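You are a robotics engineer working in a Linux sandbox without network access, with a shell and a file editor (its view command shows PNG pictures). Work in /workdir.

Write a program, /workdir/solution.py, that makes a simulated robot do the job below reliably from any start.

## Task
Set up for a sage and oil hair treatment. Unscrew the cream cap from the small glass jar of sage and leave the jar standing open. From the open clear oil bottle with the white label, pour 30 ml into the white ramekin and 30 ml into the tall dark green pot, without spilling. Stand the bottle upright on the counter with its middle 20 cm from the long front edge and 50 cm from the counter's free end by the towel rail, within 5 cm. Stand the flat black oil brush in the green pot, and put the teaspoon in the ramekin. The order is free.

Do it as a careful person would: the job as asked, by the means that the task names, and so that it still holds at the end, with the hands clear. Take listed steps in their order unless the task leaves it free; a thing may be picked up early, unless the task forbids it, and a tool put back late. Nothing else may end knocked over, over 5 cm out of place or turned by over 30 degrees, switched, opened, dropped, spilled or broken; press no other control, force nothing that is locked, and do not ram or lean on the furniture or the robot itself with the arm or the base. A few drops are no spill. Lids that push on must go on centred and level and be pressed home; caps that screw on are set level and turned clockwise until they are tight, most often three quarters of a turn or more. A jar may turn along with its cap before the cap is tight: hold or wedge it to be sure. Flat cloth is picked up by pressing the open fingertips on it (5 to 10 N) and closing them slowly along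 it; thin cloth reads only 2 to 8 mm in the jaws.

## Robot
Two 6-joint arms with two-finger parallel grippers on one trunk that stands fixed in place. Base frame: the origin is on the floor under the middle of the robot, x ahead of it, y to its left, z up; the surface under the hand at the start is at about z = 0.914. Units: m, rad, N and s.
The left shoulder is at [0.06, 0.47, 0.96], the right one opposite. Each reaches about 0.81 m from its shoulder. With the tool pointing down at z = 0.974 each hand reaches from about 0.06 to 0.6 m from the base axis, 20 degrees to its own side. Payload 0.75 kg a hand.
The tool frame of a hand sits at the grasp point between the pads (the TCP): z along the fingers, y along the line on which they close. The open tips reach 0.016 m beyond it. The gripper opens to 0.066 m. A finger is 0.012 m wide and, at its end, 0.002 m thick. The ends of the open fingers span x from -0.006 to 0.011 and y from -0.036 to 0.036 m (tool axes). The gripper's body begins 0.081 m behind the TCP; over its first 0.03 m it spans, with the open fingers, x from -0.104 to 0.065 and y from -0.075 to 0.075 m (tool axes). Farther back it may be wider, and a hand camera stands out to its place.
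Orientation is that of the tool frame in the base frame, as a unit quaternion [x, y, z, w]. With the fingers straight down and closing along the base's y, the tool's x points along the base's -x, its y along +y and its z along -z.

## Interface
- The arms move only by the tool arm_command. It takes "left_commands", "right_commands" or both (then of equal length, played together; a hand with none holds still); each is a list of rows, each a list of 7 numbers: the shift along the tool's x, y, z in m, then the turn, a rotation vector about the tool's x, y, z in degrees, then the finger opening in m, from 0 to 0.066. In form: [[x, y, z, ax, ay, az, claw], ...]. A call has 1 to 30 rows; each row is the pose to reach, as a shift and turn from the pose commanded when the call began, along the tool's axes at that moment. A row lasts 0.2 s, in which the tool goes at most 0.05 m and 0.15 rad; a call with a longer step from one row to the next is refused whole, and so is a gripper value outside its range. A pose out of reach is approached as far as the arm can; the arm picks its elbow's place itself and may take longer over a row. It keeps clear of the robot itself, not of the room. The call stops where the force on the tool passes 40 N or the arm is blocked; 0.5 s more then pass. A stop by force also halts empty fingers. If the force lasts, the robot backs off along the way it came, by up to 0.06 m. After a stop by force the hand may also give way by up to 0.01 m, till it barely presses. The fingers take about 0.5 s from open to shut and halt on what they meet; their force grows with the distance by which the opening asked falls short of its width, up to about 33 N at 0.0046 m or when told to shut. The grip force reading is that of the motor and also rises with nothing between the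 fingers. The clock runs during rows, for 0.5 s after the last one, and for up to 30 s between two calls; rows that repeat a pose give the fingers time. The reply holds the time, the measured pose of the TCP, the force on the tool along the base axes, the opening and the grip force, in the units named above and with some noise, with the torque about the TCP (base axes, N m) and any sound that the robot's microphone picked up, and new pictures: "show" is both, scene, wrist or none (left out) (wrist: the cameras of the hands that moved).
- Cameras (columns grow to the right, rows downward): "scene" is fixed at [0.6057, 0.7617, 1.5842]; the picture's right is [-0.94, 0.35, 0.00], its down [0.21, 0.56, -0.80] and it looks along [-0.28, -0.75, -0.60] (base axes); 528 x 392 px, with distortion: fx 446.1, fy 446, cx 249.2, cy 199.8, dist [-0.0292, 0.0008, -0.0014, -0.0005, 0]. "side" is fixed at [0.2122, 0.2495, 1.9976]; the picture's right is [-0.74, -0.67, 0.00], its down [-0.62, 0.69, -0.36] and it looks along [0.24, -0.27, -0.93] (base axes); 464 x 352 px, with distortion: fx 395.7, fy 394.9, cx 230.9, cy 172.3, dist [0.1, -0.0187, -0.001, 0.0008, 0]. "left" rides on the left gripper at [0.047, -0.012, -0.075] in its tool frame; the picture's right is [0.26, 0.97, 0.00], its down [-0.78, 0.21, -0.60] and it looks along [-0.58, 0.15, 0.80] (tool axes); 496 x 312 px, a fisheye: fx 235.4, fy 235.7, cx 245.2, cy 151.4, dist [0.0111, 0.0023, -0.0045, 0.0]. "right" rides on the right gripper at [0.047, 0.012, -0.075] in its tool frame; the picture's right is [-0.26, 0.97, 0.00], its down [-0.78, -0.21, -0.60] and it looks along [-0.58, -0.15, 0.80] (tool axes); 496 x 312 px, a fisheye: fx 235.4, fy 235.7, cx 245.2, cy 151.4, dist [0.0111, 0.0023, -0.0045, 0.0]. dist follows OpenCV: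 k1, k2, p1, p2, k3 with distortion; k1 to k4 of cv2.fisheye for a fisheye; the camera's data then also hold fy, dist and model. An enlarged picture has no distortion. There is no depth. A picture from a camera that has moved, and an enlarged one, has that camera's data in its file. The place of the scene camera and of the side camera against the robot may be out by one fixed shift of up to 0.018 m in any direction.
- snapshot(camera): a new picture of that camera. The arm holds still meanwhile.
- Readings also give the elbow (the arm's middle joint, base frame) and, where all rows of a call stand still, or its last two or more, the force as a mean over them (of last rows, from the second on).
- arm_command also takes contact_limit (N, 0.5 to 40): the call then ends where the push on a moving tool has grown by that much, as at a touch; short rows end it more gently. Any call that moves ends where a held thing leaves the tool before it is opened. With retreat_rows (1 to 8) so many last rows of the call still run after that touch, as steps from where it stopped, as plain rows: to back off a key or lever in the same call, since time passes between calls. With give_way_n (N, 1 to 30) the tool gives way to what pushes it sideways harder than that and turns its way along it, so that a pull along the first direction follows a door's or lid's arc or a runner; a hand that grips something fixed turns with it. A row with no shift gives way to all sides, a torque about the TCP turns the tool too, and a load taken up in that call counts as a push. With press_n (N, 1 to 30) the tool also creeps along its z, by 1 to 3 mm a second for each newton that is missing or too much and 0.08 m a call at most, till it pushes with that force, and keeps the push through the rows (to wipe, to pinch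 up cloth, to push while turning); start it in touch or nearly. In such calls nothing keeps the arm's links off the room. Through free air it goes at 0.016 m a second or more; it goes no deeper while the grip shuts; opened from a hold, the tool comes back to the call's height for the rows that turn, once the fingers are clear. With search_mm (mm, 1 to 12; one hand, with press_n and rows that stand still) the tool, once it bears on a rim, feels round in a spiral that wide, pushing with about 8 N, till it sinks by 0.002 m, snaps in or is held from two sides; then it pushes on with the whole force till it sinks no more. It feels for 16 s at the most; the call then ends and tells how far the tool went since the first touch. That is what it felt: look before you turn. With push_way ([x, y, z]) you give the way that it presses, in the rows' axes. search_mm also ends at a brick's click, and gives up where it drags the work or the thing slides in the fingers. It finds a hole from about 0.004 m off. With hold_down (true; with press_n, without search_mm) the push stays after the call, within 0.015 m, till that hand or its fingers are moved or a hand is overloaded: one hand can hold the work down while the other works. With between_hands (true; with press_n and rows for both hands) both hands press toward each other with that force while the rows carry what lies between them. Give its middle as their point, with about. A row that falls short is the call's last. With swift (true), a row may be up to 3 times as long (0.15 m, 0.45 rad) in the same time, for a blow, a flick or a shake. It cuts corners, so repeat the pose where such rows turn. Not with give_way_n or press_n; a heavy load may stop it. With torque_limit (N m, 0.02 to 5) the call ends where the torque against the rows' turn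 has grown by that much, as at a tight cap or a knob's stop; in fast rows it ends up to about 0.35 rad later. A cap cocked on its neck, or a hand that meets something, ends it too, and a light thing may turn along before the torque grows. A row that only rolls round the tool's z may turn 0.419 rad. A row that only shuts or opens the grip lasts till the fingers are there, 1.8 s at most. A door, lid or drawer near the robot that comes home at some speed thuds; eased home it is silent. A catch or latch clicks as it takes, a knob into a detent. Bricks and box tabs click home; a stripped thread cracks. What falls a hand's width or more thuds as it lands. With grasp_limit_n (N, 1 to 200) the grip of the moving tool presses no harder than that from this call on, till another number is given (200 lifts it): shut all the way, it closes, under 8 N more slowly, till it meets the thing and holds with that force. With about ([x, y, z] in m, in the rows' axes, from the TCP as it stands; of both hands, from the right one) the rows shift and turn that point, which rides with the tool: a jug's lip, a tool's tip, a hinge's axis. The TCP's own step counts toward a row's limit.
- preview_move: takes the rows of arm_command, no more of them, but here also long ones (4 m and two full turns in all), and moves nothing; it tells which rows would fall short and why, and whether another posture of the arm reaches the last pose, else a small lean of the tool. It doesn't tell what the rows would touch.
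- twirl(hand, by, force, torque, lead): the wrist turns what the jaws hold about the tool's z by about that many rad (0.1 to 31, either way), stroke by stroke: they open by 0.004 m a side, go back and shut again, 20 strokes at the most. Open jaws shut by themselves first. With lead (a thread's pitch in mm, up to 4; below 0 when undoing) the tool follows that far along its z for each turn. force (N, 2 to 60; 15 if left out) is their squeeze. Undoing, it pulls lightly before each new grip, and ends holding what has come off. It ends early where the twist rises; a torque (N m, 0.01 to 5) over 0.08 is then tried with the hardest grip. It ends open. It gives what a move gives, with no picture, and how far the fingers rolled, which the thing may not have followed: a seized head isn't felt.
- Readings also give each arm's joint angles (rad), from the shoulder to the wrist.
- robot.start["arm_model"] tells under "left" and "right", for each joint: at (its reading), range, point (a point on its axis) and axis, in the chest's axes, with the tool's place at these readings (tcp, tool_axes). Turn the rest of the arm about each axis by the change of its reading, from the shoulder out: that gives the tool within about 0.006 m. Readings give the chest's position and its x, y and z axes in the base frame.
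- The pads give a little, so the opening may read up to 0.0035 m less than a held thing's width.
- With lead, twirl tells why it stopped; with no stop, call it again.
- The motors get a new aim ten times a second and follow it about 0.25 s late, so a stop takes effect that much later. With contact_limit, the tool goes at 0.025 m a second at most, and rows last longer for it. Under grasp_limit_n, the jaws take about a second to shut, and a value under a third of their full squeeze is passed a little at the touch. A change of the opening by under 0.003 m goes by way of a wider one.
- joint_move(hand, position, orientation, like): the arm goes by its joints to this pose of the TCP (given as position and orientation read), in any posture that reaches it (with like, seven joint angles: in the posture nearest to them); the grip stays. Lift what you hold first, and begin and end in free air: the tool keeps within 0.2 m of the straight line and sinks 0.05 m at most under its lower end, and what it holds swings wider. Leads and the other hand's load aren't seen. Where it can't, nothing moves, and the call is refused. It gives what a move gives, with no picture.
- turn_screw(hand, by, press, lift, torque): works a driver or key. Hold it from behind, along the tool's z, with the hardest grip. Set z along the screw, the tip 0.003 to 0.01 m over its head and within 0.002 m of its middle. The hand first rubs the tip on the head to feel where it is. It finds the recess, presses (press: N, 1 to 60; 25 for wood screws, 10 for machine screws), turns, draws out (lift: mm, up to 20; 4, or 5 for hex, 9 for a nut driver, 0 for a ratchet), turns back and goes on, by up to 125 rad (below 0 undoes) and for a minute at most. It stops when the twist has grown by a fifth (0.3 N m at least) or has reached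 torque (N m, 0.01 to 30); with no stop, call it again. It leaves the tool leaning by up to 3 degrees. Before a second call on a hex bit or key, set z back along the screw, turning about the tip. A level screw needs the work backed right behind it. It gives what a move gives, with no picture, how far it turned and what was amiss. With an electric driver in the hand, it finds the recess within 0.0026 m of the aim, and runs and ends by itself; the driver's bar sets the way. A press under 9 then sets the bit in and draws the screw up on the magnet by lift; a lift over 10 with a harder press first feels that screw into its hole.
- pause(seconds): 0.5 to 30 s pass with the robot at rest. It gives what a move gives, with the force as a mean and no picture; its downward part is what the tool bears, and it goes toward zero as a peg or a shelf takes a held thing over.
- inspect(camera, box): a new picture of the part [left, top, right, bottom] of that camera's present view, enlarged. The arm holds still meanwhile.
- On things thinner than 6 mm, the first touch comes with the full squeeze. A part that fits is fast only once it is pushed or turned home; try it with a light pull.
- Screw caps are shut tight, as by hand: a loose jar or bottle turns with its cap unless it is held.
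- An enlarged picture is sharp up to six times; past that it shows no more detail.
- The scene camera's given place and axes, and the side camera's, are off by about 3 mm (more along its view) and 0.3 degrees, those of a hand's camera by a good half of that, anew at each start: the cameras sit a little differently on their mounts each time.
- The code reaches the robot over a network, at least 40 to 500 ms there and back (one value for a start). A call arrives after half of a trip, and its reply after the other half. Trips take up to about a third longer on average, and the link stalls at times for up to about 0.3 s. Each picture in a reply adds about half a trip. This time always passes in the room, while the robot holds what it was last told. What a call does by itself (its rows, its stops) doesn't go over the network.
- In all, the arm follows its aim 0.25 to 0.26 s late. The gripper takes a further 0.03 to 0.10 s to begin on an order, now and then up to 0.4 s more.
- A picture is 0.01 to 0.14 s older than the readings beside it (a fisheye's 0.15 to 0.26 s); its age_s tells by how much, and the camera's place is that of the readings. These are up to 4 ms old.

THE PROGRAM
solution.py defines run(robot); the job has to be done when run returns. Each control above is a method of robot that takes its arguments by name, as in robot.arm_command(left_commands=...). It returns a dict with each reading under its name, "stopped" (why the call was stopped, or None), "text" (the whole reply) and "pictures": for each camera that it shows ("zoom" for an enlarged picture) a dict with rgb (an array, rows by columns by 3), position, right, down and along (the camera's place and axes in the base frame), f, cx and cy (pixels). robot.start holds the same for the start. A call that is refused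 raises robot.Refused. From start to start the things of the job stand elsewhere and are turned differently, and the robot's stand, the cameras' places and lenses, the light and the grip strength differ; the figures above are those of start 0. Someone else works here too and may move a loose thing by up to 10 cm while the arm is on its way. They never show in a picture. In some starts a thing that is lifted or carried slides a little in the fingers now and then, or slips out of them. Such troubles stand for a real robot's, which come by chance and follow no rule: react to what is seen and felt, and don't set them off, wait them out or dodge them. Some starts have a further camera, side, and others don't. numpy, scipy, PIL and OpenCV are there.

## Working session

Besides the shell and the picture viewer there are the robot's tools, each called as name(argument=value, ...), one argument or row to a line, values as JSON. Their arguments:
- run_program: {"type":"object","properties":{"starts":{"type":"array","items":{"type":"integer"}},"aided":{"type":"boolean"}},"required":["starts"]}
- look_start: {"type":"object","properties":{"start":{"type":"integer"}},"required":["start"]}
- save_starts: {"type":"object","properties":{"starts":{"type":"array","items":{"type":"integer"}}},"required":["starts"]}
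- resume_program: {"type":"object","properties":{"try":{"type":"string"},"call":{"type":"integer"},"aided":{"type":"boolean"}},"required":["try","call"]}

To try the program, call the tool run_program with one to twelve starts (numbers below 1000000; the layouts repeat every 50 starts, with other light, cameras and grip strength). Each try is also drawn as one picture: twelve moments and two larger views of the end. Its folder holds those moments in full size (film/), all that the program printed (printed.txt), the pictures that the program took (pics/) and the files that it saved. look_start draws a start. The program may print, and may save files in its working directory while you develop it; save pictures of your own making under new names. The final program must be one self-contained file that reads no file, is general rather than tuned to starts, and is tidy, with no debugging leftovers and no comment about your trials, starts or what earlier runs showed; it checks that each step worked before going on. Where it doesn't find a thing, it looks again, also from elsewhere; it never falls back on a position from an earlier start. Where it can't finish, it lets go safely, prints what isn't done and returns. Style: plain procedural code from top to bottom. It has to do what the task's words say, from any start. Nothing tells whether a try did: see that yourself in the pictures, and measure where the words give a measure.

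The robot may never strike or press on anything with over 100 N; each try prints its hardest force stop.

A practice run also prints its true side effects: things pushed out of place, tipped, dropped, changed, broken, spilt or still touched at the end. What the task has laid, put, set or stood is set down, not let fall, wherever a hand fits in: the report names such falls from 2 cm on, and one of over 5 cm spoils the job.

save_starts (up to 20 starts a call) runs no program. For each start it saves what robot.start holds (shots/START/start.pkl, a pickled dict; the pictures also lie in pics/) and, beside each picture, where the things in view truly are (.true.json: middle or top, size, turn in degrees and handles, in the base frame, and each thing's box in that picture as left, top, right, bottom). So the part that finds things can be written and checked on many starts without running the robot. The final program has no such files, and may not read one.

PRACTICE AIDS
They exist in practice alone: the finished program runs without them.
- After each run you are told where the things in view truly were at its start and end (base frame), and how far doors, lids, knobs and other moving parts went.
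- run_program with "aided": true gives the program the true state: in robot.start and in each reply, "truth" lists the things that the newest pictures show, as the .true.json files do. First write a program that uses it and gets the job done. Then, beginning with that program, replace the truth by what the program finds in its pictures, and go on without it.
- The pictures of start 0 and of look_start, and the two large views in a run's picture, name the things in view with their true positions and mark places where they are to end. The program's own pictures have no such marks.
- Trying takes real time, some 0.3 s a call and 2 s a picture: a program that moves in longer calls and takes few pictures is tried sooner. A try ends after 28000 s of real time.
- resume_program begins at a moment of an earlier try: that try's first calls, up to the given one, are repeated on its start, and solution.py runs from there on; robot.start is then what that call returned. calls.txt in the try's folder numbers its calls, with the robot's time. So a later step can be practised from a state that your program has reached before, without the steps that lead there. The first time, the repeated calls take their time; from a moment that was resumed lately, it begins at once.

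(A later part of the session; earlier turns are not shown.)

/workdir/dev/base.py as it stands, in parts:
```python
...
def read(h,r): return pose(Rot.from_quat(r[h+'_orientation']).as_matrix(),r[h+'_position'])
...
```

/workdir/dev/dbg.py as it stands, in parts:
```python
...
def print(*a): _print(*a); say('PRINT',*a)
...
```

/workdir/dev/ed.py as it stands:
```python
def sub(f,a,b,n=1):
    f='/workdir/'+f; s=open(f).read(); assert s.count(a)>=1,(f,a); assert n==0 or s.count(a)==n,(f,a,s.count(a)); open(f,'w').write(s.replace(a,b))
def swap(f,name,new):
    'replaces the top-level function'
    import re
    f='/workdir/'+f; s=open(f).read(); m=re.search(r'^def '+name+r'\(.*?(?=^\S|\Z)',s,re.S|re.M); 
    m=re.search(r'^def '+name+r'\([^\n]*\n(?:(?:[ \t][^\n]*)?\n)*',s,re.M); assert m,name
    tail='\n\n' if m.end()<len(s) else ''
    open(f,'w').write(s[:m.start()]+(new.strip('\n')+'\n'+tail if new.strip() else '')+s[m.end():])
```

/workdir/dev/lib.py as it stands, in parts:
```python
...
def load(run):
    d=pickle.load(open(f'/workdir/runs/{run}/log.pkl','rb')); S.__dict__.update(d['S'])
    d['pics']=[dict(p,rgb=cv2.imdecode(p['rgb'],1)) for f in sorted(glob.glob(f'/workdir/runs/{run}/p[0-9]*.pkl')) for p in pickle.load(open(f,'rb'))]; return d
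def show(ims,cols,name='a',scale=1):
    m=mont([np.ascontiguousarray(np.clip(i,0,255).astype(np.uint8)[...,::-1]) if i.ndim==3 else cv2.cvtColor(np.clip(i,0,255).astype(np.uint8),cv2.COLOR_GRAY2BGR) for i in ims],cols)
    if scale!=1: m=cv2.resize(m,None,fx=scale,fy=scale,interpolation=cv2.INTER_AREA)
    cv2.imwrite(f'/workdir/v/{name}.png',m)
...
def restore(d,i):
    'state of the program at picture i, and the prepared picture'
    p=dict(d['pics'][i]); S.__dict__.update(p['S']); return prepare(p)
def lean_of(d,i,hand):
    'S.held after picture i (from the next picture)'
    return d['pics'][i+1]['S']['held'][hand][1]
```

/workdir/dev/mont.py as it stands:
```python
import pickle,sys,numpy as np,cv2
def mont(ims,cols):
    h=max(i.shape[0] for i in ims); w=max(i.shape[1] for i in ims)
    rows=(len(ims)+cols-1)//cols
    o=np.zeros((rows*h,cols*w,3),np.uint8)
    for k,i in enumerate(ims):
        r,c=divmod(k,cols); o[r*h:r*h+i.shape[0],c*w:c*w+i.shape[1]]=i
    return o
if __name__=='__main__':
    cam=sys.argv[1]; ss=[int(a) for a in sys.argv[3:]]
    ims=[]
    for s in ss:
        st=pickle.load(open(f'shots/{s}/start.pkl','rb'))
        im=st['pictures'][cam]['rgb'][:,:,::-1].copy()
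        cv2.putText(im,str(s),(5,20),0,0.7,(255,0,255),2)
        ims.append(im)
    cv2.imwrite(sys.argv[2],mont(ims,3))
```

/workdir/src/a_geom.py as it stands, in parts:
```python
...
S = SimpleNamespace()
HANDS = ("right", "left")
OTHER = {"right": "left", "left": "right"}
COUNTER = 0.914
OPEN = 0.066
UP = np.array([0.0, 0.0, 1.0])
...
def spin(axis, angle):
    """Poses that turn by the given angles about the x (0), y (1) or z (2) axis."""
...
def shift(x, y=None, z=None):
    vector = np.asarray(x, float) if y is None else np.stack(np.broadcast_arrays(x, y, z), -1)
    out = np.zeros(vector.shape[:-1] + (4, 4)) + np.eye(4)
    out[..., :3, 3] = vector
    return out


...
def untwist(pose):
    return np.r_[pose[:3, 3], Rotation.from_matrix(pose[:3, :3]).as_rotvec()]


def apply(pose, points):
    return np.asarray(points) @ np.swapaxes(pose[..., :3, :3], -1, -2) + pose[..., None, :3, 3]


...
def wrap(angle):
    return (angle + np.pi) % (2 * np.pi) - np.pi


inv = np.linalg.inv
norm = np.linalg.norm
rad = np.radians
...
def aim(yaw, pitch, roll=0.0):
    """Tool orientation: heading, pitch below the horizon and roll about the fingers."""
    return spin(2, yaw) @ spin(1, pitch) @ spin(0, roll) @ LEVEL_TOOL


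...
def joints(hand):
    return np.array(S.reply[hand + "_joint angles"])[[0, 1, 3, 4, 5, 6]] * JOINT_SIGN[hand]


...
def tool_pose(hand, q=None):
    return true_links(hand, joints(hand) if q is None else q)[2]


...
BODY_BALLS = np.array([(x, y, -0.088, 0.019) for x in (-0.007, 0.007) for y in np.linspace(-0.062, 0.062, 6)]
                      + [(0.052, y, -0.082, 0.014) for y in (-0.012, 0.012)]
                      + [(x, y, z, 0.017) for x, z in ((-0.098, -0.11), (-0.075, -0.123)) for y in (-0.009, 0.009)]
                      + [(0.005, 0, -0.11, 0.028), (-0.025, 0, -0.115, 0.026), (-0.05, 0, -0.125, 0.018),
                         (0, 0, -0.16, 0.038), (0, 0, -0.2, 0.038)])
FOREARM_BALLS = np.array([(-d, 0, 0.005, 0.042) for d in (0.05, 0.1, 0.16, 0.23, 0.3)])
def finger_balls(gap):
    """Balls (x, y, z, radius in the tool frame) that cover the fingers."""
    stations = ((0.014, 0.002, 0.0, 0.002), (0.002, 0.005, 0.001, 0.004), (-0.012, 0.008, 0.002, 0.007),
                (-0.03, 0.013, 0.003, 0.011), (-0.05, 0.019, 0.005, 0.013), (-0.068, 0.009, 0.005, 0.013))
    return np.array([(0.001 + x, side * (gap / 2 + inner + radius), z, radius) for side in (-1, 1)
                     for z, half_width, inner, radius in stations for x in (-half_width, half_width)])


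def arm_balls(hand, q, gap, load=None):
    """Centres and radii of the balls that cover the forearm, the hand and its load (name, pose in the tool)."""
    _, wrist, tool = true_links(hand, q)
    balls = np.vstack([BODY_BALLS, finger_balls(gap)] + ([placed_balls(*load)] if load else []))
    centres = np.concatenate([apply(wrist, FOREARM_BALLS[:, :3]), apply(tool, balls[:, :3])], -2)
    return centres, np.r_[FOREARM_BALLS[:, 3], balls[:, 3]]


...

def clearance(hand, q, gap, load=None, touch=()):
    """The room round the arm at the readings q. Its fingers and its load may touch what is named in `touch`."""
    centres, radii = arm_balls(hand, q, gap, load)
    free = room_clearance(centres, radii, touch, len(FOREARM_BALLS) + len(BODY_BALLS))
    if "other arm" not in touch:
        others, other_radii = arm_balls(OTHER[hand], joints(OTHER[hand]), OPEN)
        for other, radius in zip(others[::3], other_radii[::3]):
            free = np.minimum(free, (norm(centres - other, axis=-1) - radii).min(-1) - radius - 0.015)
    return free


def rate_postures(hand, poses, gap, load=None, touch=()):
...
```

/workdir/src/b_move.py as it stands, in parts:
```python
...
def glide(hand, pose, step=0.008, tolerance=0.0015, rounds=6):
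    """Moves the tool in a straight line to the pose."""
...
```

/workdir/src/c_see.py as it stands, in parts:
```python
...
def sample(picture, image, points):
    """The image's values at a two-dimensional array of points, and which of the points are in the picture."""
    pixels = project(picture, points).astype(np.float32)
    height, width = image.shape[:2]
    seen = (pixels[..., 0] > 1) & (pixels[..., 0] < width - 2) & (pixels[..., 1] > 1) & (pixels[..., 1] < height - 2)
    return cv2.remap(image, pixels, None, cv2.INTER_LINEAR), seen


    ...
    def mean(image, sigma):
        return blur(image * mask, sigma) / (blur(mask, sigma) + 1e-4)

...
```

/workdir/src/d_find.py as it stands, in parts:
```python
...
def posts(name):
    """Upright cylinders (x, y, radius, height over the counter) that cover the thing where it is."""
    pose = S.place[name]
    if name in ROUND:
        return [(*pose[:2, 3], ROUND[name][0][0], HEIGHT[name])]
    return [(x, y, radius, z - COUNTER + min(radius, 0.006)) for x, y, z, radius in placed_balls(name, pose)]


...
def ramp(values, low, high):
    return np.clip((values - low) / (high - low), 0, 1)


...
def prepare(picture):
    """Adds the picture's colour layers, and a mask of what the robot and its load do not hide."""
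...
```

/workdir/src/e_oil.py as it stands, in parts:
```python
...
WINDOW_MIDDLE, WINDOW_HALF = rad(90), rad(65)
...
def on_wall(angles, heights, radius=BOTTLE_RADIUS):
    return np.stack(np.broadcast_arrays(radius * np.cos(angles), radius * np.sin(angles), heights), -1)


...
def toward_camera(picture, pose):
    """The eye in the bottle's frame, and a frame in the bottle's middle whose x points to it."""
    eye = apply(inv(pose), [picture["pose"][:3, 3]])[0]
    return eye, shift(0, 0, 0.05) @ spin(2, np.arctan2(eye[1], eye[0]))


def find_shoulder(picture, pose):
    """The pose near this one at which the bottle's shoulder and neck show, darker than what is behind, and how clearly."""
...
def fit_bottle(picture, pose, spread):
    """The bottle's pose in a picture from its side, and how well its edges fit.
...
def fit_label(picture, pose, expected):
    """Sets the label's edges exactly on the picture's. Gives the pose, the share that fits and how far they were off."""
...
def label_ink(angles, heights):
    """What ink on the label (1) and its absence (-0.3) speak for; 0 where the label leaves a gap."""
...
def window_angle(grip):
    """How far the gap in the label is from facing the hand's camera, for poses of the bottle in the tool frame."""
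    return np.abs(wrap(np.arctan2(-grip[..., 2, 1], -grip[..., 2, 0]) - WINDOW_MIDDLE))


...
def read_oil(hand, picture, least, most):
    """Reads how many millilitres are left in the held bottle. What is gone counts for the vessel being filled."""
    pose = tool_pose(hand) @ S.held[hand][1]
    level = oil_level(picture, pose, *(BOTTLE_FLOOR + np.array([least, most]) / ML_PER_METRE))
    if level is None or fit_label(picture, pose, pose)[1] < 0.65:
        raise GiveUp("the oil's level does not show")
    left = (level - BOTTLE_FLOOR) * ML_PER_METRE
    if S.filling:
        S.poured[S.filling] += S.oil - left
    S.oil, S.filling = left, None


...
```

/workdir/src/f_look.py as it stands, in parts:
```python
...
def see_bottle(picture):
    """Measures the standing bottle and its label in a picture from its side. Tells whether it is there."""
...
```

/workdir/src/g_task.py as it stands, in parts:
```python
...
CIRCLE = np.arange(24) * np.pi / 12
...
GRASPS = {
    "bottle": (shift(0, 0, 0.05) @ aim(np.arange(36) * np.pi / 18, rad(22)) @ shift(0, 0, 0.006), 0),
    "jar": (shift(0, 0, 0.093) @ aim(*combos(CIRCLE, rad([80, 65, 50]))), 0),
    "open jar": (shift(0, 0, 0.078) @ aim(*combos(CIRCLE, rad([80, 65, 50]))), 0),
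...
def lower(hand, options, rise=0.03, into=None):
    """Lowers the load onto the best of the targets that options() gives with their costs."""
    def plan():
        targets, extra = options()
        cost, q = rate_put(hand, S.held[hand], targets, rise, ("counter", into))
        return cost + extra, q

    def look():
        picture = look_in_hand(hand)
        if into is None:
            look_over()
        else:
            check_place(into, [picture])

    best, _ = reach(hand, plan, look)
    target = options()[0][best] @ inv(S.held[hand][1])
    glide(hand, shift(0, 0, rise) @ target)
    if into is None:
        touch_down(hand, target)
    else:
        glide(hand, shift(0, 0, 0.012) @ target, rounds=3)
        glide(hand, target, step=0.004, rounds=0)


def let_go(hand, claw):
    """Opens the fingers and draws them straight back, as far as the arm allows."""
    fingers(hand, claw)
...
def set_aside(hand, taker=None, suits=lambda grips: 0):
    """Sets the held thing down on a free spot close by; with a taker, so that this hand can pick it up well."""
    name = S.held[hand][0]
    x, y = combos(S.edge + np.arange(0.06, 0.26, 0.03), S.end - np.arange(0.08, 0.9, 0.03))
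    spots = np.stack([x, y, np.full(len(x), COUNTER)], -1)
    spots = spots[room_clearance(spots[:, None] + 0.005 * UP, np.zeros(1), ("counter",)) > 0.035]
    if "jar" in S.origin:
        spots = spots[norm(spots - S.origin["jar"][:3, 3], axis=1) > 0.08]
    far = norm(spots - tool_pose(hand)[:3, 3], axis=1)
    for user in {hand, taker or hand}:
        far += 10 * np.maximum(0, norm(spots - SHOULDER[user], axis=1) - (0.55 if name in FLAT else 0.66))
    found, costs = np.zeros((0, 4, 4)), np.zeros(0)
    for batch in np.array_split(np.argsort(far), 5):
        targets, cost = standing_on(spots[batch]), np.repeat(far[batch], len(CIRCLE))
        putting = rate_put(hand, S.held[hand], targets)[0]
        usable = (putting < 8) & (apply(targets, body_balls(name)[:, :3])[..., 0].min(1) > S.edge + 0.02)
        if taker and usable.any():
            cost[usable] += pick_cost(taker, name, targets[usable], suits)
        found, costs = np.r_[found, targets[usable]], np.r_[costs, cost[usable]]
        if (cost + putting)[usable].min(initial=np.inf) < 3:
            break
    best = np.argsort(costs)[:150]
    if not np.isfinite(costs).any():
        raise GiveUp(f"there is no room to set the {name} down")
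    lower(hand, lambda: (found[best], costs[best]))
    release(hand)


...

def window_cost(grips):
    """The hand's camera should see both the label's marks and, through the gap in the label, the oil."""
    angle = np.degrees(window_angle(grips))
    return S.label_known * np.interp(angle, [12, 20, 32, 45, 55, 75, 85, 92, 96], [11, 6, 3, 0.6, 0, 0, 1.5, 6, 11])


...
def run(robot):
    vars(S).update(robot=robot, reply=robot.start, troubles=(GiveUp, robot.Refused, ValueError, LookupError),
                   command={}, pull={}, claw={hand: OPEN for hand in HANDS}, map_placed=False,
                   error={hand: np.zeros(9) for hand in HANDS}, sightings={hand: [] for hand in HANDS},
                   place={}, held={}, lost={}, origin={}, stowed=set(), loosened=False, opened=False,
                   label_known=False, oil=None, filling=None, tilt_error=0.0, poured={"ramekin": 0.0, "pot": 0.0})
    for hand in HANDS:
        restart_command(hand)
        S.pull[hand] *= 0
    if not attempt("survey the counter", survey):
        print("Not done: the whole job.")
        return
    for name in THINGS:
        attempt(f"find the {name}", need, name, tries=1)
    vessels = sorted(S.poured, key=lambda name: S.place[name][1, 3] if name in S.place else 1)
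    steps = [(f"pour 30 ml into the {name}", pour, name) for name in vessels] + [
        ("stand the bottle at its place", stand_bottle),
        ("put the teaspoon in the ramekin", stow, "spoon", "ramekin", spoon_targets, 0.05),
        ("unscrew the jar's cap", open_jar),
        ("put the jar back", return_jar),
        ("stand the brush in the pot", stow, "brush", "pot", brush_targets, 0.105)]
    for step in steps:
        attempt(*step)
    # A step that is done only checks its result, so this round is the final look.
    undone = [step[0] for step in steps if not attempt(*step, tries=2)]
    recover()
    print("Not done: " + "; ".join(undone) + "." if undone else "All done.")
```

```bash
cd /workdir && cat > /tmp/t33.py <<'E'
exec(open('/workdir/dev/lib.py').read())
d=load('014_start33')
ims=[]
for i in (73,74,76,77,79,80,94):
    p=restore(d,i)
    pose,sh=find_shoulder(p,S.place['bottle'])
    t=p['truth']['coconut oil bottle']
    eye = toward_camera(p, pose)[0]
    angles = np.arctan2(eye[1], eye[0]) + rad(np.arange(-64, 65, 2.0))
    heights = np.arange(0.028, 0.0975, 0.001)[:, None]
    green = sample(p, np.log(p["even"][..., 1] + 0.03), apply(pose, on_wall(angles, heights)))[0]
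    dark = ramp(cv2.morphologyEx(green, cv2.MORPH_BLACKHAT, np.ones((11, 1))), 0.1, 0.6)
    turns = rad(np.arange(0, 360, 2.0))
    ink = label_ink(angles - turns[:, None, None], heights[5:-5])
    sc=np.array([(ink * (dark[k:k + ink.shape[1]] - 0.45 * (ink > 0))).sum((1, 2)) for k in range(11)])
    score=sc.max(0)
    true=wrap(rad(t['yaw'])-np.arctan2(pose[1,0],pose[0,0])); it=int(round(np.degrees(true)%360/2))%180
    print(i,round(sh,2),((pose[:3,3]-t['centre'])*1e3)[:2].round(),'best',score.argmax()*2,score.max().round(),sc[:,score.argmax()].argmax(),'true',it*2,score[it].round(),sc[:,it].argmax(), 'near',score[np.arange(it-8,it+9)%180].round())
    rgb=sample(p,p['rgb'],apply(pose, on_wall(angles, heights)))[0]
    pad=lambda a: np.pad(a,((5,5),(0,0)))
    ims+=[cv2.resize(x,None,fx=3,fy=3,interpolation=0) for x in (rgb.astype(np.float32),dark*255,pad(ink[it]*150+60),pad(ink[score.argmax()]*150+60))]
show(ims,8)
E
python3 /tmp/t33.py; grep -h -B1 'fingers .* 0.03' runs/01[0-4]_start*/trace.txt | grep glide | cut -c1-90 | awk '{$1="";$2="";$3="";print}' | sort | head -70 | paste - - -
```

```text
73 0.7 [ 3. -9.] best 124 73.0 8 true 280 17.0 7 near [-46. -38. -32. -26. -18.  -8.  -0.   9.  17.  24.  32.  41.  53.  65.  72.  65.  53.]
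74 0.92 [-8. -4.] best 150 155.0 5 true 154 106.0 5 near [ 73.  83.  94. 110. 133. 151. 155. 133. 106.  90.  74.  63.  52.  41.  30.  21.  13.]
76 0.88 [  7. -15.] best 204 77.0 5 true 2 -45.0 5 near [-76. -74. -76. -77. -74. -70. -61. -53. -45. -38. -33. -30. -27. -24. -23. -19. -10.]
77 0.8 [-2. -7.] best 164 151.0 6 true 160 129.0 6 near [ 34.  41.  47.  55.  65.  79.  93. 107. 129. 144. 151. 136. 109.  89.  69.  50.  36.]
79 0.75 [  4. -13.] best 202 92.0 5 true 0 0.0 4 near [-60. -54. -50. -43. -34. -22. -12.  -5.   0.   7.  23.  38.  47.  40.  26.   7.  -7.]
80 0.82 [ 1. -8.] best 6 63.0 6 true 160 -22.0 6 near [-72. -69. -65. -54. -45. -37. -33. -27. -22. -15.  -8.  -0.   8.  11.  18.  32.  41.]
94 0.99 [-4. -4.] best 156 267.0 5 true 156 267.0 5 near [ 90.  99. 111. 124. 142. 168. 208. 246. 267. 248. 215. 186. 166. 147. 133. 122. 111.]
   glide left False [ 0.5 1.8 12.2]	   glide left False [ 1. -0.6 7.6]	   glide left False [-0.1 0. -7.9]
   glide left False [-0.1 1.3 6.4]	   glide left False [-0.4 0.3 11.6]	   glide left False [-11.6 -6.7 1.9]
   glide left False [-7.6 -4.2 -1.7]	   glide left False [0. 1.9 9.8]	   glide left True [ 0.1 0.4 -1.9]
   glide left True [ 0.2 -0.4 5.9]	   glide left True [ 0.3 1.1 -0.4]	   glide left True [ 0.6 -0.1 0.8]
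   glide left True [ 0.7 -0.1 1.2]	   glide left True [ 0.9 -0. -1.7]	   glide left True [ 1. 1.2 -2.9]
   glide left True [ 1.3 -0.4 -1. ]	   glide left True [-0. -1.6 0.5]	   glide left True [-0.1 -1.1 -0. ]
   glide left True [-0.1 0.6 -2. ]	   glide left True [-0.2 -0.8 -1.4]	   glide left True [-0.2 0.5 3.9]
   glide left True [-0.3 0. 2. ]	   glide left True [-0.4 0.8 -2. ]	   glide left True [-0.6 -0.5 -0.9]
   glide left True [-0.6 -1.2 3. ]	   glide left True [-0.7 -1.6 2.7]	   glide left True [-0.9 -0.2 0.3]
   glide left True [-0.9 -0.7 0.2]	   glide left True [-1.1 -1.1 -1.9]	   glide left True [-1.3 -0.4 5.6]
   glide left True [-2.3 0.3 -0. ]	   glide left True [-2.6 0.5 0.9]	   glide left True [0.2 0.3 0.6]
   glide left True [0.3 0.3 0.3]	   glide left True [0.3 1.8 0.1]	   glide left True [0.6 0.2 2. ]
   glide left True [1.2 1.7 0.4]	   glide left True [1.3 1.4 0.4]	   glide right False [ 0.3 -0.8 6. ]
   glide right False [ 0.6 0.6 -6.3]	   glide right False [ 1.6 -0.7 11.8]	   glide right True [ 0. 0. -1.8]
   glide right True [ 0.1 -0.2 2.2]	   glide right True [ 0.2 -0. -0.2]	   glide right True [ 0.4 -0.1 -0.1]
   glide right True [ 0.4 -0.1 -0.3]	   glide right True [ 0.6 -1.8 1.9]	   glide right True [ 1. -1.1 -0.1]
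   glide right True [ 1.9 -0.8 -0.9]	   glide right True [-0. -0. 0.9]	   glide right True [-0.1 -0.1 0.2]
   glide right True [-0.1 -0.4 -1.4]	   glide right True [-0.1 0.3 2.5]	   glide right True [-0.2 -0.3 -1.3]
   glide right True [-0.3 -0. -0.4]	   glide right True [-0.3 -0.4 0.2]	   glide right True [-0.3 0. 4.1]
   glide right True [-0.3 0.1 4.4]	   glide right True [-0.3 0.7 -3.1]	   glide right True [-0.4 0.3 -0.3]
   glide right True [-0.5 0.8 0.5]	   glide right True [-0.8 -0.8 0.2]	   glide right True [-0.9 0.9 2. ]
   glide right True [-1.4 -0.2 -1.1]	   glide right True [0. 1.1 0.5]	   glide right True [0.1 0.3 0.5]
   glide right True [0.3 0.2 1. ]		
```

View /workdir/v/a.png

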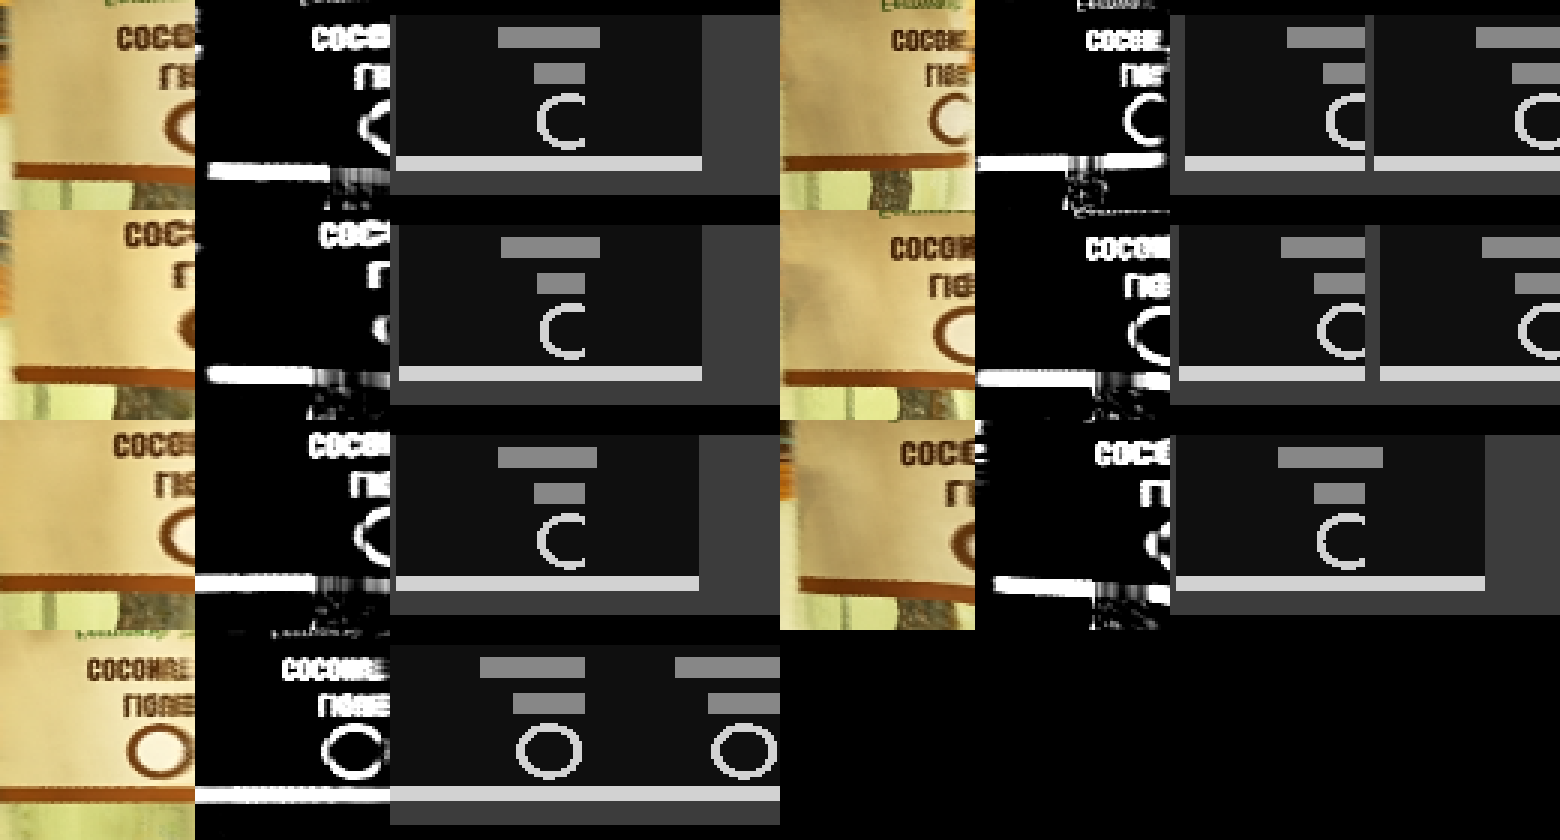

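```bash
cd /workdir && cat /tmp/b4.py; grep -l side.pkl /tmp/*.py | head; ls runs | tr '\n' ' '
```

```text
exec(open('/workdir/dev/lib.py').read())
import time
D=pickle.load(open('/tmp/side.pkl','rb')); rng=np.random.default_rng(int(sys.argv[1]))
for run,p,true in D[int(sys.argv[1])::2]:
    S.__dict__.update(p['S']); p=prepare(dict(p)); t0=time.time()
    ref,q=fit_bottle(p,true,[0.003,0.005,0.002,0,0,rad(3)]); ref[2,3]=COUNTER
    eye,frame=toward_camera(p,ref); view=np.degrees(wrap(np.arctan2(eye[1],eye[0])-WINDOW_MIDDLE)); o=[]
    for r in (.005,.005,.012,.02,.02,.045,.07):
        a=rng.uniform(0,6.28); dx,dy=r*np.cos(a),r*np.sin(a)
        S.place['bottle']=ref@frame@shift(dx,dy,0)@inv(frame)@spin(2,rng.uniform(0,6.28))
        ok=see_bottle(p); e=untwist(inv(ref)@S.place['bottle'])
        bad=ok and (norm(e[:2])>.004 or abs(e[5])>rad(10))
        o.append(f"{S.best[0]:.2f}/{S.best[1]:.2f}"+(f"!({norm(e[:2])*1e3:.0f},{np.degrees(e[5]):.0f})" if bad else '' if ok else f'-({dx*1e3:.0f},{dy*1e3:.0f})'*(r<.03)))
    print(run[2:],p['i'],f'view {view:.0f} q {q:.2f} {time.time()-t0:.0f}s',*o)
/tmp/b3.py
/tmp/b4.py
/tmp/b5.py
/tmp/b6.py
/tmp/mkside.py
004_start3 006_start0 006_start3 007_start13 007_start3 007_start7 008_start0 008_start3 009_start0 009_start3 010_start1 010_start2 010_start4 010_start5 011_start1 011_start10 011_start11 011_start12 011_start14 011_start15 011_start2 011_start4 011_start5 011_start6 011_start8 011_start9 012_start16 012_start22 012_start26 012_start33 012_start39 012_start4 012_start43 012_start48 012_start5 012_start7 013_start17 013_start18 013_start19 013_start20 013_start21 013_start23 014_start26 014_start33 014_start39 014_start43 014_start48 014_start7 
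```

```bash
cd /workdir && cat /tmp/mkside.py; cp /tmp/mkside.py /tmp/b4.py /tmp/jumps.py dev/ 2>/dev/null; ls -la /tmp/side.pkl
```

```text
exec(open('/workdir/dev/lib.py').read())
out=[]
for run in sorted(os.listdir('/workdir/runs')):
    if run[:3]<'012' or not os.path.exists(f'/workdir/runs/{run}/log.pkl'): continue
    d=load(run)
    for p in d['pics']:
        if p['camera'] in HANDS and 'bottle' in p['S']['place'] and not p['S']['held'] and ('_exp' in p['why'] or 'look_at' in p['why']):
            S.__dict__.update(p['S']); t=p['truth']['coconut oil bottle']
            loc=apply(inv(tool_pose(p['camera'])),[t['centre']])[0]
            if abs(loc[1])<.03 and .02<loc[2]<.09 and abs(tool_pose(p['camera'])[2,2])<.6 and not t.get('tilt'):
                e=np.mean([p['S']['place'][k][:2,3]-p['truth'][TN[k]]['centre'][:2] for k in('pot','ramekin') if k in p['S']['place']],0)
                out.append((run,p,shift(*(t['centre'][:2]+e),COUNTER)@spin(2,rad(t['yaw']))))
pickle.dump(out,open('/tmp/side.pkl','wb')); print(len(out))
-rw-r--r-- 1 agent agent 17917273 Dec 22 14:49 /tmp/side.pkl
```

```bash
cd /workdir && python3 dev/mkside.py && cat > dev/b4.py <<'E'
exec(open('/workdir/dev/lib.py').read())
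import time
D=pickle.load(open('/tmp/side.pkl','rb')); k=int(sys.argv[1]); n=bad=miss=0
if len(sys.argv)>2: exec(open(sys.argv[2]).read())
for j,(run,p,true) in list(enumerate(D))[k::2]:
    rng=np.random.default_rng(j)
    S.__dict__.update(p['S']); p=prepare(dict(p)); t0=time.time()
    ref,q=fit_bottle(p,true,[0.003,0.005,0.002,0,0,rad(3)]); ref[2,3]=COUNTER
    eye,frame=toward_camera(p,ref); view=np.degrees(wrap(np.arctan2(eye[1],eye[0])-WINDOW_MIDDLE)); o=[]
    for r in (.004,.008,.016,.06):
        a=rng.uniform(0,6.28); dx,dy=r*np.cos(a),r*np.sin(a)
        S.place['bottle']=ref@frame@shift(dx,dy,0)@inv(frame)@spin(2,rng.uniform(0,6.28))
        ok=see_bottle(p); e=untwist(inv(ref)@S.place['bottle']); n+=1
        if ok and (norm(e[:2])>.004 or abs(e[5])>rad(10)): bad+=1; o.append(f"r{r} !({norm(e[:2])*1e3:.0f},{np.degrees(e[5]):.0f})")
        if not ok and r<.03: miss+=1; o.append(f'r{r} -({dx*1e3:.0f},{dy*1e3:.0f})')
    if o: print(run[1:],p['i'],f'view {view:.0f} q {q:.2f}',*o)
print('n',n,'bad',bad,'miss',miss)
E
(python3 dev/b4.py 0 & python3 dev/b4.py 1; wait)
```

```text
76
13_start20 24 view -4 q 0.93 r0.016 !(6,8)
14_start26 21 view 133 q 0.88 r0.008 -(5,6)
14_start33 77 view 126 q 0.95 r0.016 !(1,-159)
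14_start33 80 view 124 q 0.93 r0.004 !(1,-159) r0.008 !(1,-160) r0.016 !(1,-160)
14_start43 22 view -7 q 0.94 r0.004 !(8,11) r0.016 !(8,11)
14_start7 21 view 142 q 0.93 r0.004 -(-0,4)
14_start7 29 view -77 q 0.89 r0.016 -(3,16)
n 152 bad 7 miss 3
13_start21 21 view 53 q 0.91 r0.016 !(5,-4)
14_start33 73 view 127 q 0.95 r0.004 !(1,-153) r0.016 !(3,-153)
14_start33 76 view 124 q 0.95 r0.004 !(2,-160) r0.008 !(2,-160) r0.016 !(2,-160)
14_start33 79 view 125 q 0.96 r0.004 !(2,-160)
14_start33 96 view -86 q 0.91 r0.016 -(1,16)
14_start39 67 view 64 q 0.89 r0.008 -(8,-1)
n 152 bad 7 miss 2
```

```bash
cd /workdir && cat > /tmp/ov1.py <<'E'
def turn_to_label(picture, pose):
    eye = toward_camera(picture, pose)[0]
    angles = np.arctan2(eye[1], eye[0]) + rad(np.arange(-64, 65, 2.0))
    heights = np.arange(0.028, 0.0975, 0.001)[:, None]
    green = sample(picture, np.log(picture["even"][..., 1] + 0.03), apply(pose, on_wall(angles, heights)))[0]
    dark = ramp(cv2.dilate(green, np.ones((9, 1)), anchor=(0, 8)) - green, 0.15, 0.65)
    turns = rad(np.arange(0, 360, 2.0))
    ink = label_ink(angles - turns[:, None, None], heights[5:-5])
    score = np.max([(ink * (dark[k:k + ink.shape[1]] - 0.45 * (ink > 0))).sum((1, 2)) for k in range(11)], 0)
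    return pose @ spin(2, np.angle(np.exp(1j * turns[score > score.max() - 1]).mean()))
def see_bottle(picture):
    pose, outline_shows = find_shoulder(picture, S.place["bottle"])
    for _ in range(2):
        pose, quality = fit_bottle(picture, turn_to_label(picture, pose), [0.004, 0.001, 0.002, 0, 0, rad(5)])
    if quality < max(0.8, 1.5 - outline_shows):
        return False
    pose[2, 3] = COUNTER
    S.place["bottle"], S.label_known = pose, True
    return True
E
(python3 dev/b4.py 0 /tmp/ov1.py & python3 dev/b4.py 1 /tmp/ov1.py; wait)
```

```text
14_start43 22 view -7 q 0.94 r0.004 !(8,10) r0.016 !(8,10)
14_start7 21 view 142 q 0.93 r0.004 -(-0,4)
14_start7 29 view -77 q 0.89 r0.016 -(3,16)
n 152 bad 2 miss 2
13_start21 21 view 53 q 0.91 r0.016 !(5,-4)
14_start33 96 view -86 q 0.91 r0.016 -(1,16)
n 152 bad 1 miss 1
```

```bash
cd /workdir && cat > /tmp/e1.py <<'E'
exec(open('/workdir/dev/ed.py').read())
sub('e_oil','''    dark = ramp(cv2.morphologyEx(green, cv2.MORPH_BLACKHAT, np.ones((11, 1))), 0.1, 0.6)''','''    dark = ramp(cv2.dilate(green, np.ones((9, 1)), anchor=(0, 8)) - green, 0.15, 0.65)''')
sub('f_look','''    pose, quality = fit_bottle(picture, turn_to_label(picture, pose), [0.004, 0.001, 0.002, 0, 0, rad(5)])
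''','''    for _ in range(2):
        pose, quality = fit_bottle(picture, turn_to_label(picture, pose), [0.004, 0.001, 0.002, 0, 0, rad(5)])
''')
E
cat dev/ed.py; cp -r src dev/src_bak5; python3 /tmp/e1.py
cat > /tmp/ih.py <<'E'
exec(open('/workdir/dev/lib.py').read())
for run in sorted(os.listdir('/workdir/runs')):
    if run[:3] not in('012','014') or not os.path.exists(f'/workdir/runs/{run}/log.pkl'): continue
    d=load(run); o=[]
    for i,p in enumerate(d['pics'][:-1]):
        h=p['camera']
        if h in HANDS and p['S']['held'].get(h,[0])[0]=='bottle' and d['pics'][i+1]['S']['held'].get(h,[0])[0]=='bottle':
            p=restore(d,i); g=lean_of(d,i,h); pose=tool_pose(h)@g
            e=np.degrees(untwist(inv(pose)@turn_to_label(p,pose))[5]); o.append(f'{e:.0f}'+(f'(p{i} w{np.degrees(window_angle(g)):.0f})' if abs(e)>10 else ''))
    print(run,*o)
E
python3 /tmp/ih.py
```

```text
def sub(f,a,b,n=1):
    f='/workdir/'+f; s=open(f).read(); assert s.count(a)>=1,(f,a); assert n==0 or s.count(a)==n,(f,a,s.count(a)); open(f,'w').write(s.replace(a,b))
def swap(f,name,new):
    'replaces the top-level function'
    import re
    f='/workdir/'+f; s=open(f).read(); m=re.search(r'^def '+name+r'\(.*?(?=^\S|\Z)',s,re.S|re.M); 
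    m=re.search(r'^def '+name+r'\([^\n]*\n(?:(?:[ \t][^\n]*)?\n)*',s,re.M); assert m,name
    tail='\n\n' if m.end()<len(s) else ''
    open(f,'w').write(s[:m.start()]+(new.strip('\n')+'\n'+tail if new.strip() else '')+s[m.end():])
012_start16 -6 -11(p27 w101) -10(p30 w101) -11(p33 w101) -1 0 0 0 0 -0 0 0 0 0 -0 0 -0
012_start26 96(p22 w90) 95(p24 w90) 96(p26 w90) 98(p28 w90) 94(p30 w90) 96(p32 w90) 98(p34 w89) 97(p36 w89) 98(p38 w89) 98(p40 w89) 98(p42 w89)
012_start39 0 2 -1 -1 -1 0 -0 -1 1 -2 2 -1 -1 -1 -1 -1
012_start48 34(p23 w180) 34(p26 w180) 28(p32 w73) 26(p35 w74) 26(p38 w74) 26(p41 w74) 26(p44 w74) 26(p47 w75) 28(p50 w73) 22(p53 w78) 15(p56 w85) 15(p59 w85) 9 -7
012_start5 2 1 0 2 2 1 1 1 1 8 3 4 84(p62 w74) 6 6
012_start7 94(p21 w120) 96(p23 w120) 94(p27 w69) 96(p29 w69) 94(p31 w69) 98(p33 w66) 98(p35 w66) 98(p37 w66) 100(p39 w64) 100(p43 w59) 100(p45 w59) 100(p47 w59) 100(p49 w59) 100(p51 w59) 100(p53 w59) 100(p55 w60)
014_start26 0 -0 0 -0 -0 0 0 -0 0 -0 0 -0 -0 0 0
014_start33 162(p81 w69) 162(p83 w69) 160(p85 w69) 159(p87 w69) 158(p89 w70) 156(p91 w72) -2 -2 -2 -1
014_start39 1 -3 -12(p34 w59) 0 0 1 1 -0 0 -0 -0 -0 -0 0 -0 0 -1
014_start43 -0 1 0 -1 -1 0 -0 -0 -0 0 0 -0 -0 -0 -0
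014_start48 0 0 0 -1 0 -0 0 -0 0 0 -0 -1 -1 0 1 -0 7
014_start7 0 -0 1 -0 -0 0 -0 0 -0 -0 -0 -0 -0 0 0 0 0 0 -0 -0 0Traceback (most recent call last):
  File "/tmp/e1.py", line 2, in <module>
    sub('e_oil','''    dark = ramp(cv2.morphologyEx(green, cv2.MORPH_BLACKHAT, np.ones((11, 1))), 0.1, 0.6)''','''    dark = ramp(cv2.dilate(green, np.ones((9, 1)), anchor=(0, 8)) - green, 0.15, 0.65)''')
    ~~~^^^^^^^^^^^^^^^^^^^^^^^^^^^^^^^^^^^^^^^^^^^^^^^^^^^^^^^^^^^^^^^^^^^^^^^^^^^^^^^^^^^^^^^^^^^^^^^^^^^^^^^^^^^^^^^^^^^^^^^^^^^^^^^^^^^^^^^^^^^^^^^^^^^^^^^^^^^^^^^^^^^^^^^^^^^^^^^^^^^^^^^^^^^^^^^^^^^^^
  File "<string>", line 2, in sub
FileNotFoundError: [Errno 2] No such file or directory: '/workdir/e_oil'
```

```bash
cd /workdir && sed -i "s/sub('e_oil'/sub('src\/e_oil.py'/; s/sub('f_look'/sub('src\/f_look.py'/" /tmp/e1.py && python3 /tmp/e1.py
cat > /tmp/ih.py <<'E'
exec(open('/workdir/dev/lib.py').read())
for run in sorted(os.listdir('/workdir/runs')):
    if run[:3] not in('012','014') or not os.path.exists(f'/workdir/runs/{run}/log.pkl'): continue
    d=load(run); o=[]
    for i,p in enumerate(d['pics'][:-1]):
        h=p['camera']
        if h in HANDS and p['S']['held'].get(h,[0])[0]=='bottle' and d['pics'][i+1]['S']['held'].get(h,[0])[0]=='bottle':
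            p=restore(d,i); g=lean_of(d,i,h); pose=tool_pose(h)@g; new=turn_to_label(p,pose)
            e=np.degrees(wrap(np.arctan2(new[1,0],new[0,0])-rad(p['truth']['coconut oil bottle']['yaw']))); o.append(f'{e:.0f}'+(f'(p{i} w{np.degrees(window_angle(inv(tool_pose(h))@new)):.0f})' if abs(e)>12 else ''))
    print(run,*o)
E
python3 /tmp/ih.py
```

```text
012_start16 -0 -1 0 -3 18(p39 w74) 9 9 7 12(p51 w70) 5 6 6 3 6 6 5 7
012_start26 1 1 2 3 -1 1 1 2 2 2 2
012_start39 -3 -1 3 3 2 3 3 1 4 1 5 2 2 2 -9 -9
012_start48 0 0 -2 -3 -2 -2 -2 -2 -1 -2 -2 -3 -2 -4
012_start5 -3 -4 -10 -4 -2 -3 -3 -3 -2 2 -2 20(p59 w50) 80(p62 w10) 2 1
012_start7 0 2 -0 2 -1 2 1 1 0 -0 -1 -0 0 -0 -1 -0
014_start26 1 1 -4 -3 -3 -4 -3 -3 -3 -3 -3 -3 -3 -4 -3
014_start33 -0 1 1 1 2 -0 3 3 3 5
014_start39 -1 -10 -9 -2 -3 -2 -2 -3 -3 -3 -4 -4 -3 -3 -3 -2 -4
014_start43 4 28(p28 w85) 27(p31 w83) 27(p34 w83) 27(p37 w83) 26(p40 w82) 18(p43 w74) 3 3 3 3 3 3 4 3
014_start48 1 -0 0 7 6 8 7 6 7 3 4 4 3 4 4 4 14(p86 w78)
014_start7 1 0 16(p30 w83) 5 5 5 3 4 3 3 3 4 4 3 4 3 3 4 3 3 3
```

```bash
cd /workdir && cat /tmp/st2.py; cat > /tmp/e2.py <<'E'
exec(open('/workdir/dev/ed.py').read())
swap('src/a_geom.py','room_clearance','''
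def room_clearance(centres, radii, excused):
    """The least distance of the balls from the counter, the things on it and the clutter at its back.

    `excused` tells, for a thing or the counter, which of the balls may touch it.
    """
    x, y, z = np.moveaxis(centres - COUNTER * UP, -1, 0)
    free = np.minimum(np.minimum(S.edge + 0.43 - x, np.maximum(S.edge + 0.31 - x, z - 0.04)), z + 0.04)
    free = np.minimum(free, np.maximum(z, np.maximum(S.edge - x, y - S.end)) + excused.get("counter", 0))
    for name in S.place:
        for px, py, radius, top in posts(name):
            side, over = np.hypot(x - px, y - py) - radius, z - top
            distance = np.hypot(np.maximum(side, 0), np.maximum(over, 0)) + np.minimum(np.maximum(side, over), 0)
            free = np.minimum(free, distance + excused.get(name, 0))
    return (free - radii).min(-1)
''')
swap('src/a_geom.py','clearance','''
def clearance(hand, q, gap, load=None, touch=()):
    """The room round the arm at the readings q. Its load may touch what `touch` names; its fingers too, but no vessel."""
    centres, radii = arm_balls(hand, q, gap, load)
    past_body = np.arange(len(radii)) - len(FOREARM_BALLS) - len(BODY_BALLS)
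    free = room_clearance(centres, radii, {name: past_body >= (name in VESSELS) * len(finger_balls(gap)) for name in touch})
    others, other_radii = arm_balls(OTHER[hand], joints(OTHER[hand]), OPEN)
    for other, radius in zip(others[::3], other_radii[::3]):
        free = np.minimum(free, (norm(centres - other, axis=-1) - radii).min(-1) - radius - 0.015)
    return free
''')
sub('src/a_geom.py','COUNTER = 0.914\n','VESSELS = ("ramekin", "pot")\nCOUNTER = 0.914\n')
sub('src/g_task.py','np.zeros(1), ("counter",))','np.zeros(1), {"counter": 1})')
sub('src/g_task.py','''        glide(hand, target, step=0.004, rounds=0)
''','''        glide(hand, target, step=0.004, rounds=0)
        pressed = tool_pose(hand)[2, 3] - target[2, 3] - 0.003
        if pressed > 0.002:
            glide(hand, shift(0, 0, pressed) @ tool_pose(hand), rounds=0)
''')
sub('src/g_task.py','''    "bottle": (shift(0, 0, 0.05) @ aim(np.arange(36) * np.pi / 18, rad(22)) @ shift(0, 0, 0.006), 0),
''','''    "bottle": (np.r_[shift(0, 0, 0.05) @ aim(np.arange(36) * np.pi / 18, rad(22)) @ shift(0, 0, 0.006),
                     shift(0, 0, 0.078) @ aim(CIRCLE, rad(45)) @ shift(0, 0, 0.003)], np.repeat([0, 4], [36, 24])),
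''')
swap('src/g_task.py','window_cost','''
def pouring_cost(grips):
    """The fingers should be nearly level, and their camera see the label's marks and, through its gap, the oil."""
    angle, steep = np.degrees(window_angle(grips)), grips[..., 2, 2] < -0.55
    return 30 * steep + S.label_known * np.interp(angle, [12, 20, 32, 45, 55, 75, 85, 92, 96], [11, 6, 3, 0.6, 0, 0, 1.5, 6, 11])
''')
sub('src/g_task.py','window_cost','pouring_cost',0)
sub('src/e_oil.py','''    if level is None or fit_label(picture, pose, pose)[1] < 0.65:
''','''    turned = not S.filling and (inv(pose) @ turn_to_label(picture, pose))[0, 0] < 0.7
    if level is None or turned or fit_label(picture, pose, pose)[1] < 0.65:
''')
sub('src/g_task.py','poured={"ramekin": 0.0, "pot": 0.0}','poured=dict.fromkeys(VESSELS, 0.0)')
sub('src/g_task.py','sorted(S.poured, key','sorted(VESSELS, key')
E
python3 /tmp/e2.py; grep -n "other arm\|window_cost" src/*.py dev/plan.py dev/dbg.py; cat dev/plan.py
```

```text
exec(open('/workdir/dev/lib.py').read())
for run in ('012_start5','012_start16','012_start39','012_start48','012_start7','012_start26'):
    d=load(run); P=d['pics']; done=set()
    for p in P:
        if p['camera']!='scene' or 'close_ups' not in p['why']: continue
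        S.__dict__.update(p['S'])
        for n,v in(('spoon','ramekin'),('brush','pot')):
            u=project(p,S.place[v][:3,3])/p['rgb'].shape[1::-1]
            key=(n,n in S.stowed,bool(S.held))
            if np.abs(u-.5).max()>.2 or key in done: continue
            done.add(key); pics=[restore(d,p['i'])]
            if p['i']+1<len(P) and P[p['i']+1]['camera']=='side': pics.append(restore(d,p['i']+1))
            if not key[1]: S.place[n]=(spoon_targets if n=='spoon' else brush_targets)()[0][np.random.default_rng(p['i']).integers(18)*(7 if n=='spoon' else 2)]
            r=[leaning_in(n,v,pics[:k]) for k in range(1,len(pics)+1)]
            c=apply(r[-1][0],[[0,0,.005]])[0]-S.place[v][:3,3]-(np.array(p['truth'][TN[n]]['centre'])-p['truth'][TN[v]]['centre']+[0,0,HEIGHT[v]/2])
            print(run[4:],p['i'],key,['%.2f'%x[1] for x in r],(c*1000).round() if key[1] else '', find(n,pics,S.place[v],CLEAR[n]+.15) is not None)
# kinematic dry run of the task layer with perfect perception: python3 dev/plan.py first last [verbose]
exec(open('/workdir/dev/lib.py').read())
import time,io,contextlib,traceback
class Fake:
    class Refused(Exception): pass
    def __init__(s):
        s.start=pickle.load(open('/workdir/shots/0/start.pkl','rb'))
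        s.r={k:v for k,v in s.start.items() if k not in('pictures','arm_model')}; s.r['text']=''; s.calls=0; s.width=.04
        s.q={h:np.array(s.r[h+'_joint angles'])[[0,1,3,4,5,6]]*JOINT_SIGN[h] for h in HANDS}
    def arm_command(s,**kw):
        s.calls+=1
        for h in HANDS:
            rows=kw.get(h+'_commands')
            if not rows: continue
            assert len(rows)<=30
            T0=links(SHOULDER[h],s.q[h])[2]; P=T0
            for row in rows:
                T=T0@twist(np.r_[row[:3],np.radians(row[3:6])]); d=untwist(inv(P)@T); P=T
                assert norm(d[:3])<=.05 and norm(d[3:])<=.15,d
                s.q[h]=nearest(solve_links(SHOULDER[h],T),s.q[h]); assert not np.isnan(s.q[h]).any()
            s.r=dict(s.r); q=s.q[h]*JOINT_SIGN[h]; s.r[h+'_joint angles']=[q[0],q[1],0,*q[2:]]; s.r[h+'_position']=T[:3,3]; s.r[h+'_orientation']=Rotation.from_matrix(T[:3,:3]).as_quat()
            s.r[h+'_finger_gap']=rows[-1][6] or s.width; s.r['clock']+=.2*len(rows)+.5
        return s.r
    def pause(s,seconds): s.r['clock']+=seconds; return s.r
    def twirl(s,**kw): s.r['clock']+=20; return s.r
DEAD_BAND=DEAD_BAND*1e-9
def sag(q): return np.zeros(6)
def survey():
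    S.edge,S.end=L['edge'],L['end']
    for k,(x,y,yaw) in L['place'].items(): S.place[k]=shift(x,y,COUNTER)@spin(2,yaw*(k!='bottle'))
    if n>=50:
        rng=np.random.default_rng(n+1000); S.edge+=rng.normal(-.005,.004); S.end+=rng.normal(-.004,.002); d=np.r_[rng.normal(0,.004,2),0]
        for k in S.place: S.place[k]=shift(d+np.r_[rng.normal(0,.002,2),0])@S.place[k]
        for h in HANDS: S.error[h]=np.r_[rng.normal(0,1,6)*rad([.5,.5,.3,1.5,1.5,2]),rng.normal(0,.002,3)]
    if n>=100:
        k=THINGS[rng.integers(6)]; old=S.place.pop(k)
        for _ in range(200):
            a,r=rng.uniform(0,6.28),rng.uniform(.03,.1); new=shift(r*np.cos(a),r*np.sin(a),0)@old; b=placed_balls(k,new)
            if room_clearance(b[:,:3],b[:,3],('counter',))>.008 and (b[:,0]-b[:,3]).min()>S.edge and (b[:,1]+b[:,3]).max()<S.end and (b[:,0]+b[:,3]).max()<S.edge+.3: break
        else: new=old
        S.place[k]=new; EV.append(f'[{k} {((new-old)[:2,3]*1000).round()}]')
def look_at(name,hand):
    S.robot.width=WIDTH[name]-.002
    if name=='bottle' and not S.label_known: S.label_known=True; S.place[name]=S.place[name]@spin(2,YAW)
def look_in_hand(hand): pass
def look_over(): pass
def hand_picture(hand): pass
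def close_ups(pose): return []
def track(name,p): return True
def read_oil(hand,p,least,most):
    left=120 if S.oil is None else (least+most)/2 if S.filling else S.oil
    if S.filling: S.poured[S.filling]+=S.oil-left
    S.oil,S.filling=left,None
def touch_down(hand,pose): glide(hand,pose)
def leaning_in(name,v,p): return S.place[name],1
def check_place(n,p=()): pass
_reach=reach
def reach(hand,plan,look,claw=None):
    n=[0]
    def lk(): n[0]+=1; look()
    b,q=_reach(hand,plan,lk,claw); who=sys._getframe(1).f_code.co_name
    if who=='lower': who=sys._getframe(2).f_code.co_name
    if who=='grasp': who='g_'+sys._getframe(1).f_locals['name']
    if n[0]: EV.append(f"{hand[0].upper()}{who[:9]}:{plan()[0][b]:.1f}"+'*'*(n[0]-1)); 
    if VERB: print(hand,who,np.degrees(q[[0,-1]]).round())
    return b,q
VERB=len(sys.argv)>3
for n in range(int(sys.argv[1]),int(sys.argv[2])+1):
    L=layouts()[n%50]; YAW=np.random.default_rng(n).uniform(0,6.28) if n>=50 else L['place']['bottle'][2]; EV=[]; t0=time.time(); out=io.StringIO(); vars(S).clear(); R=Fake()
    try:
        with contextlib.redirect_stdout(sys.stdout if VERB else out): run(R)
    except Exception: EV.append(traceback.format_exc()[-500:])
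    print(n,f"{R.r['clock']:.0f}s {time.time()-t0:.0f}c",' '.join(EV),' '.join(dict.fromkeys(out.getvalue().split('\n')))[:300],flush=True)
```

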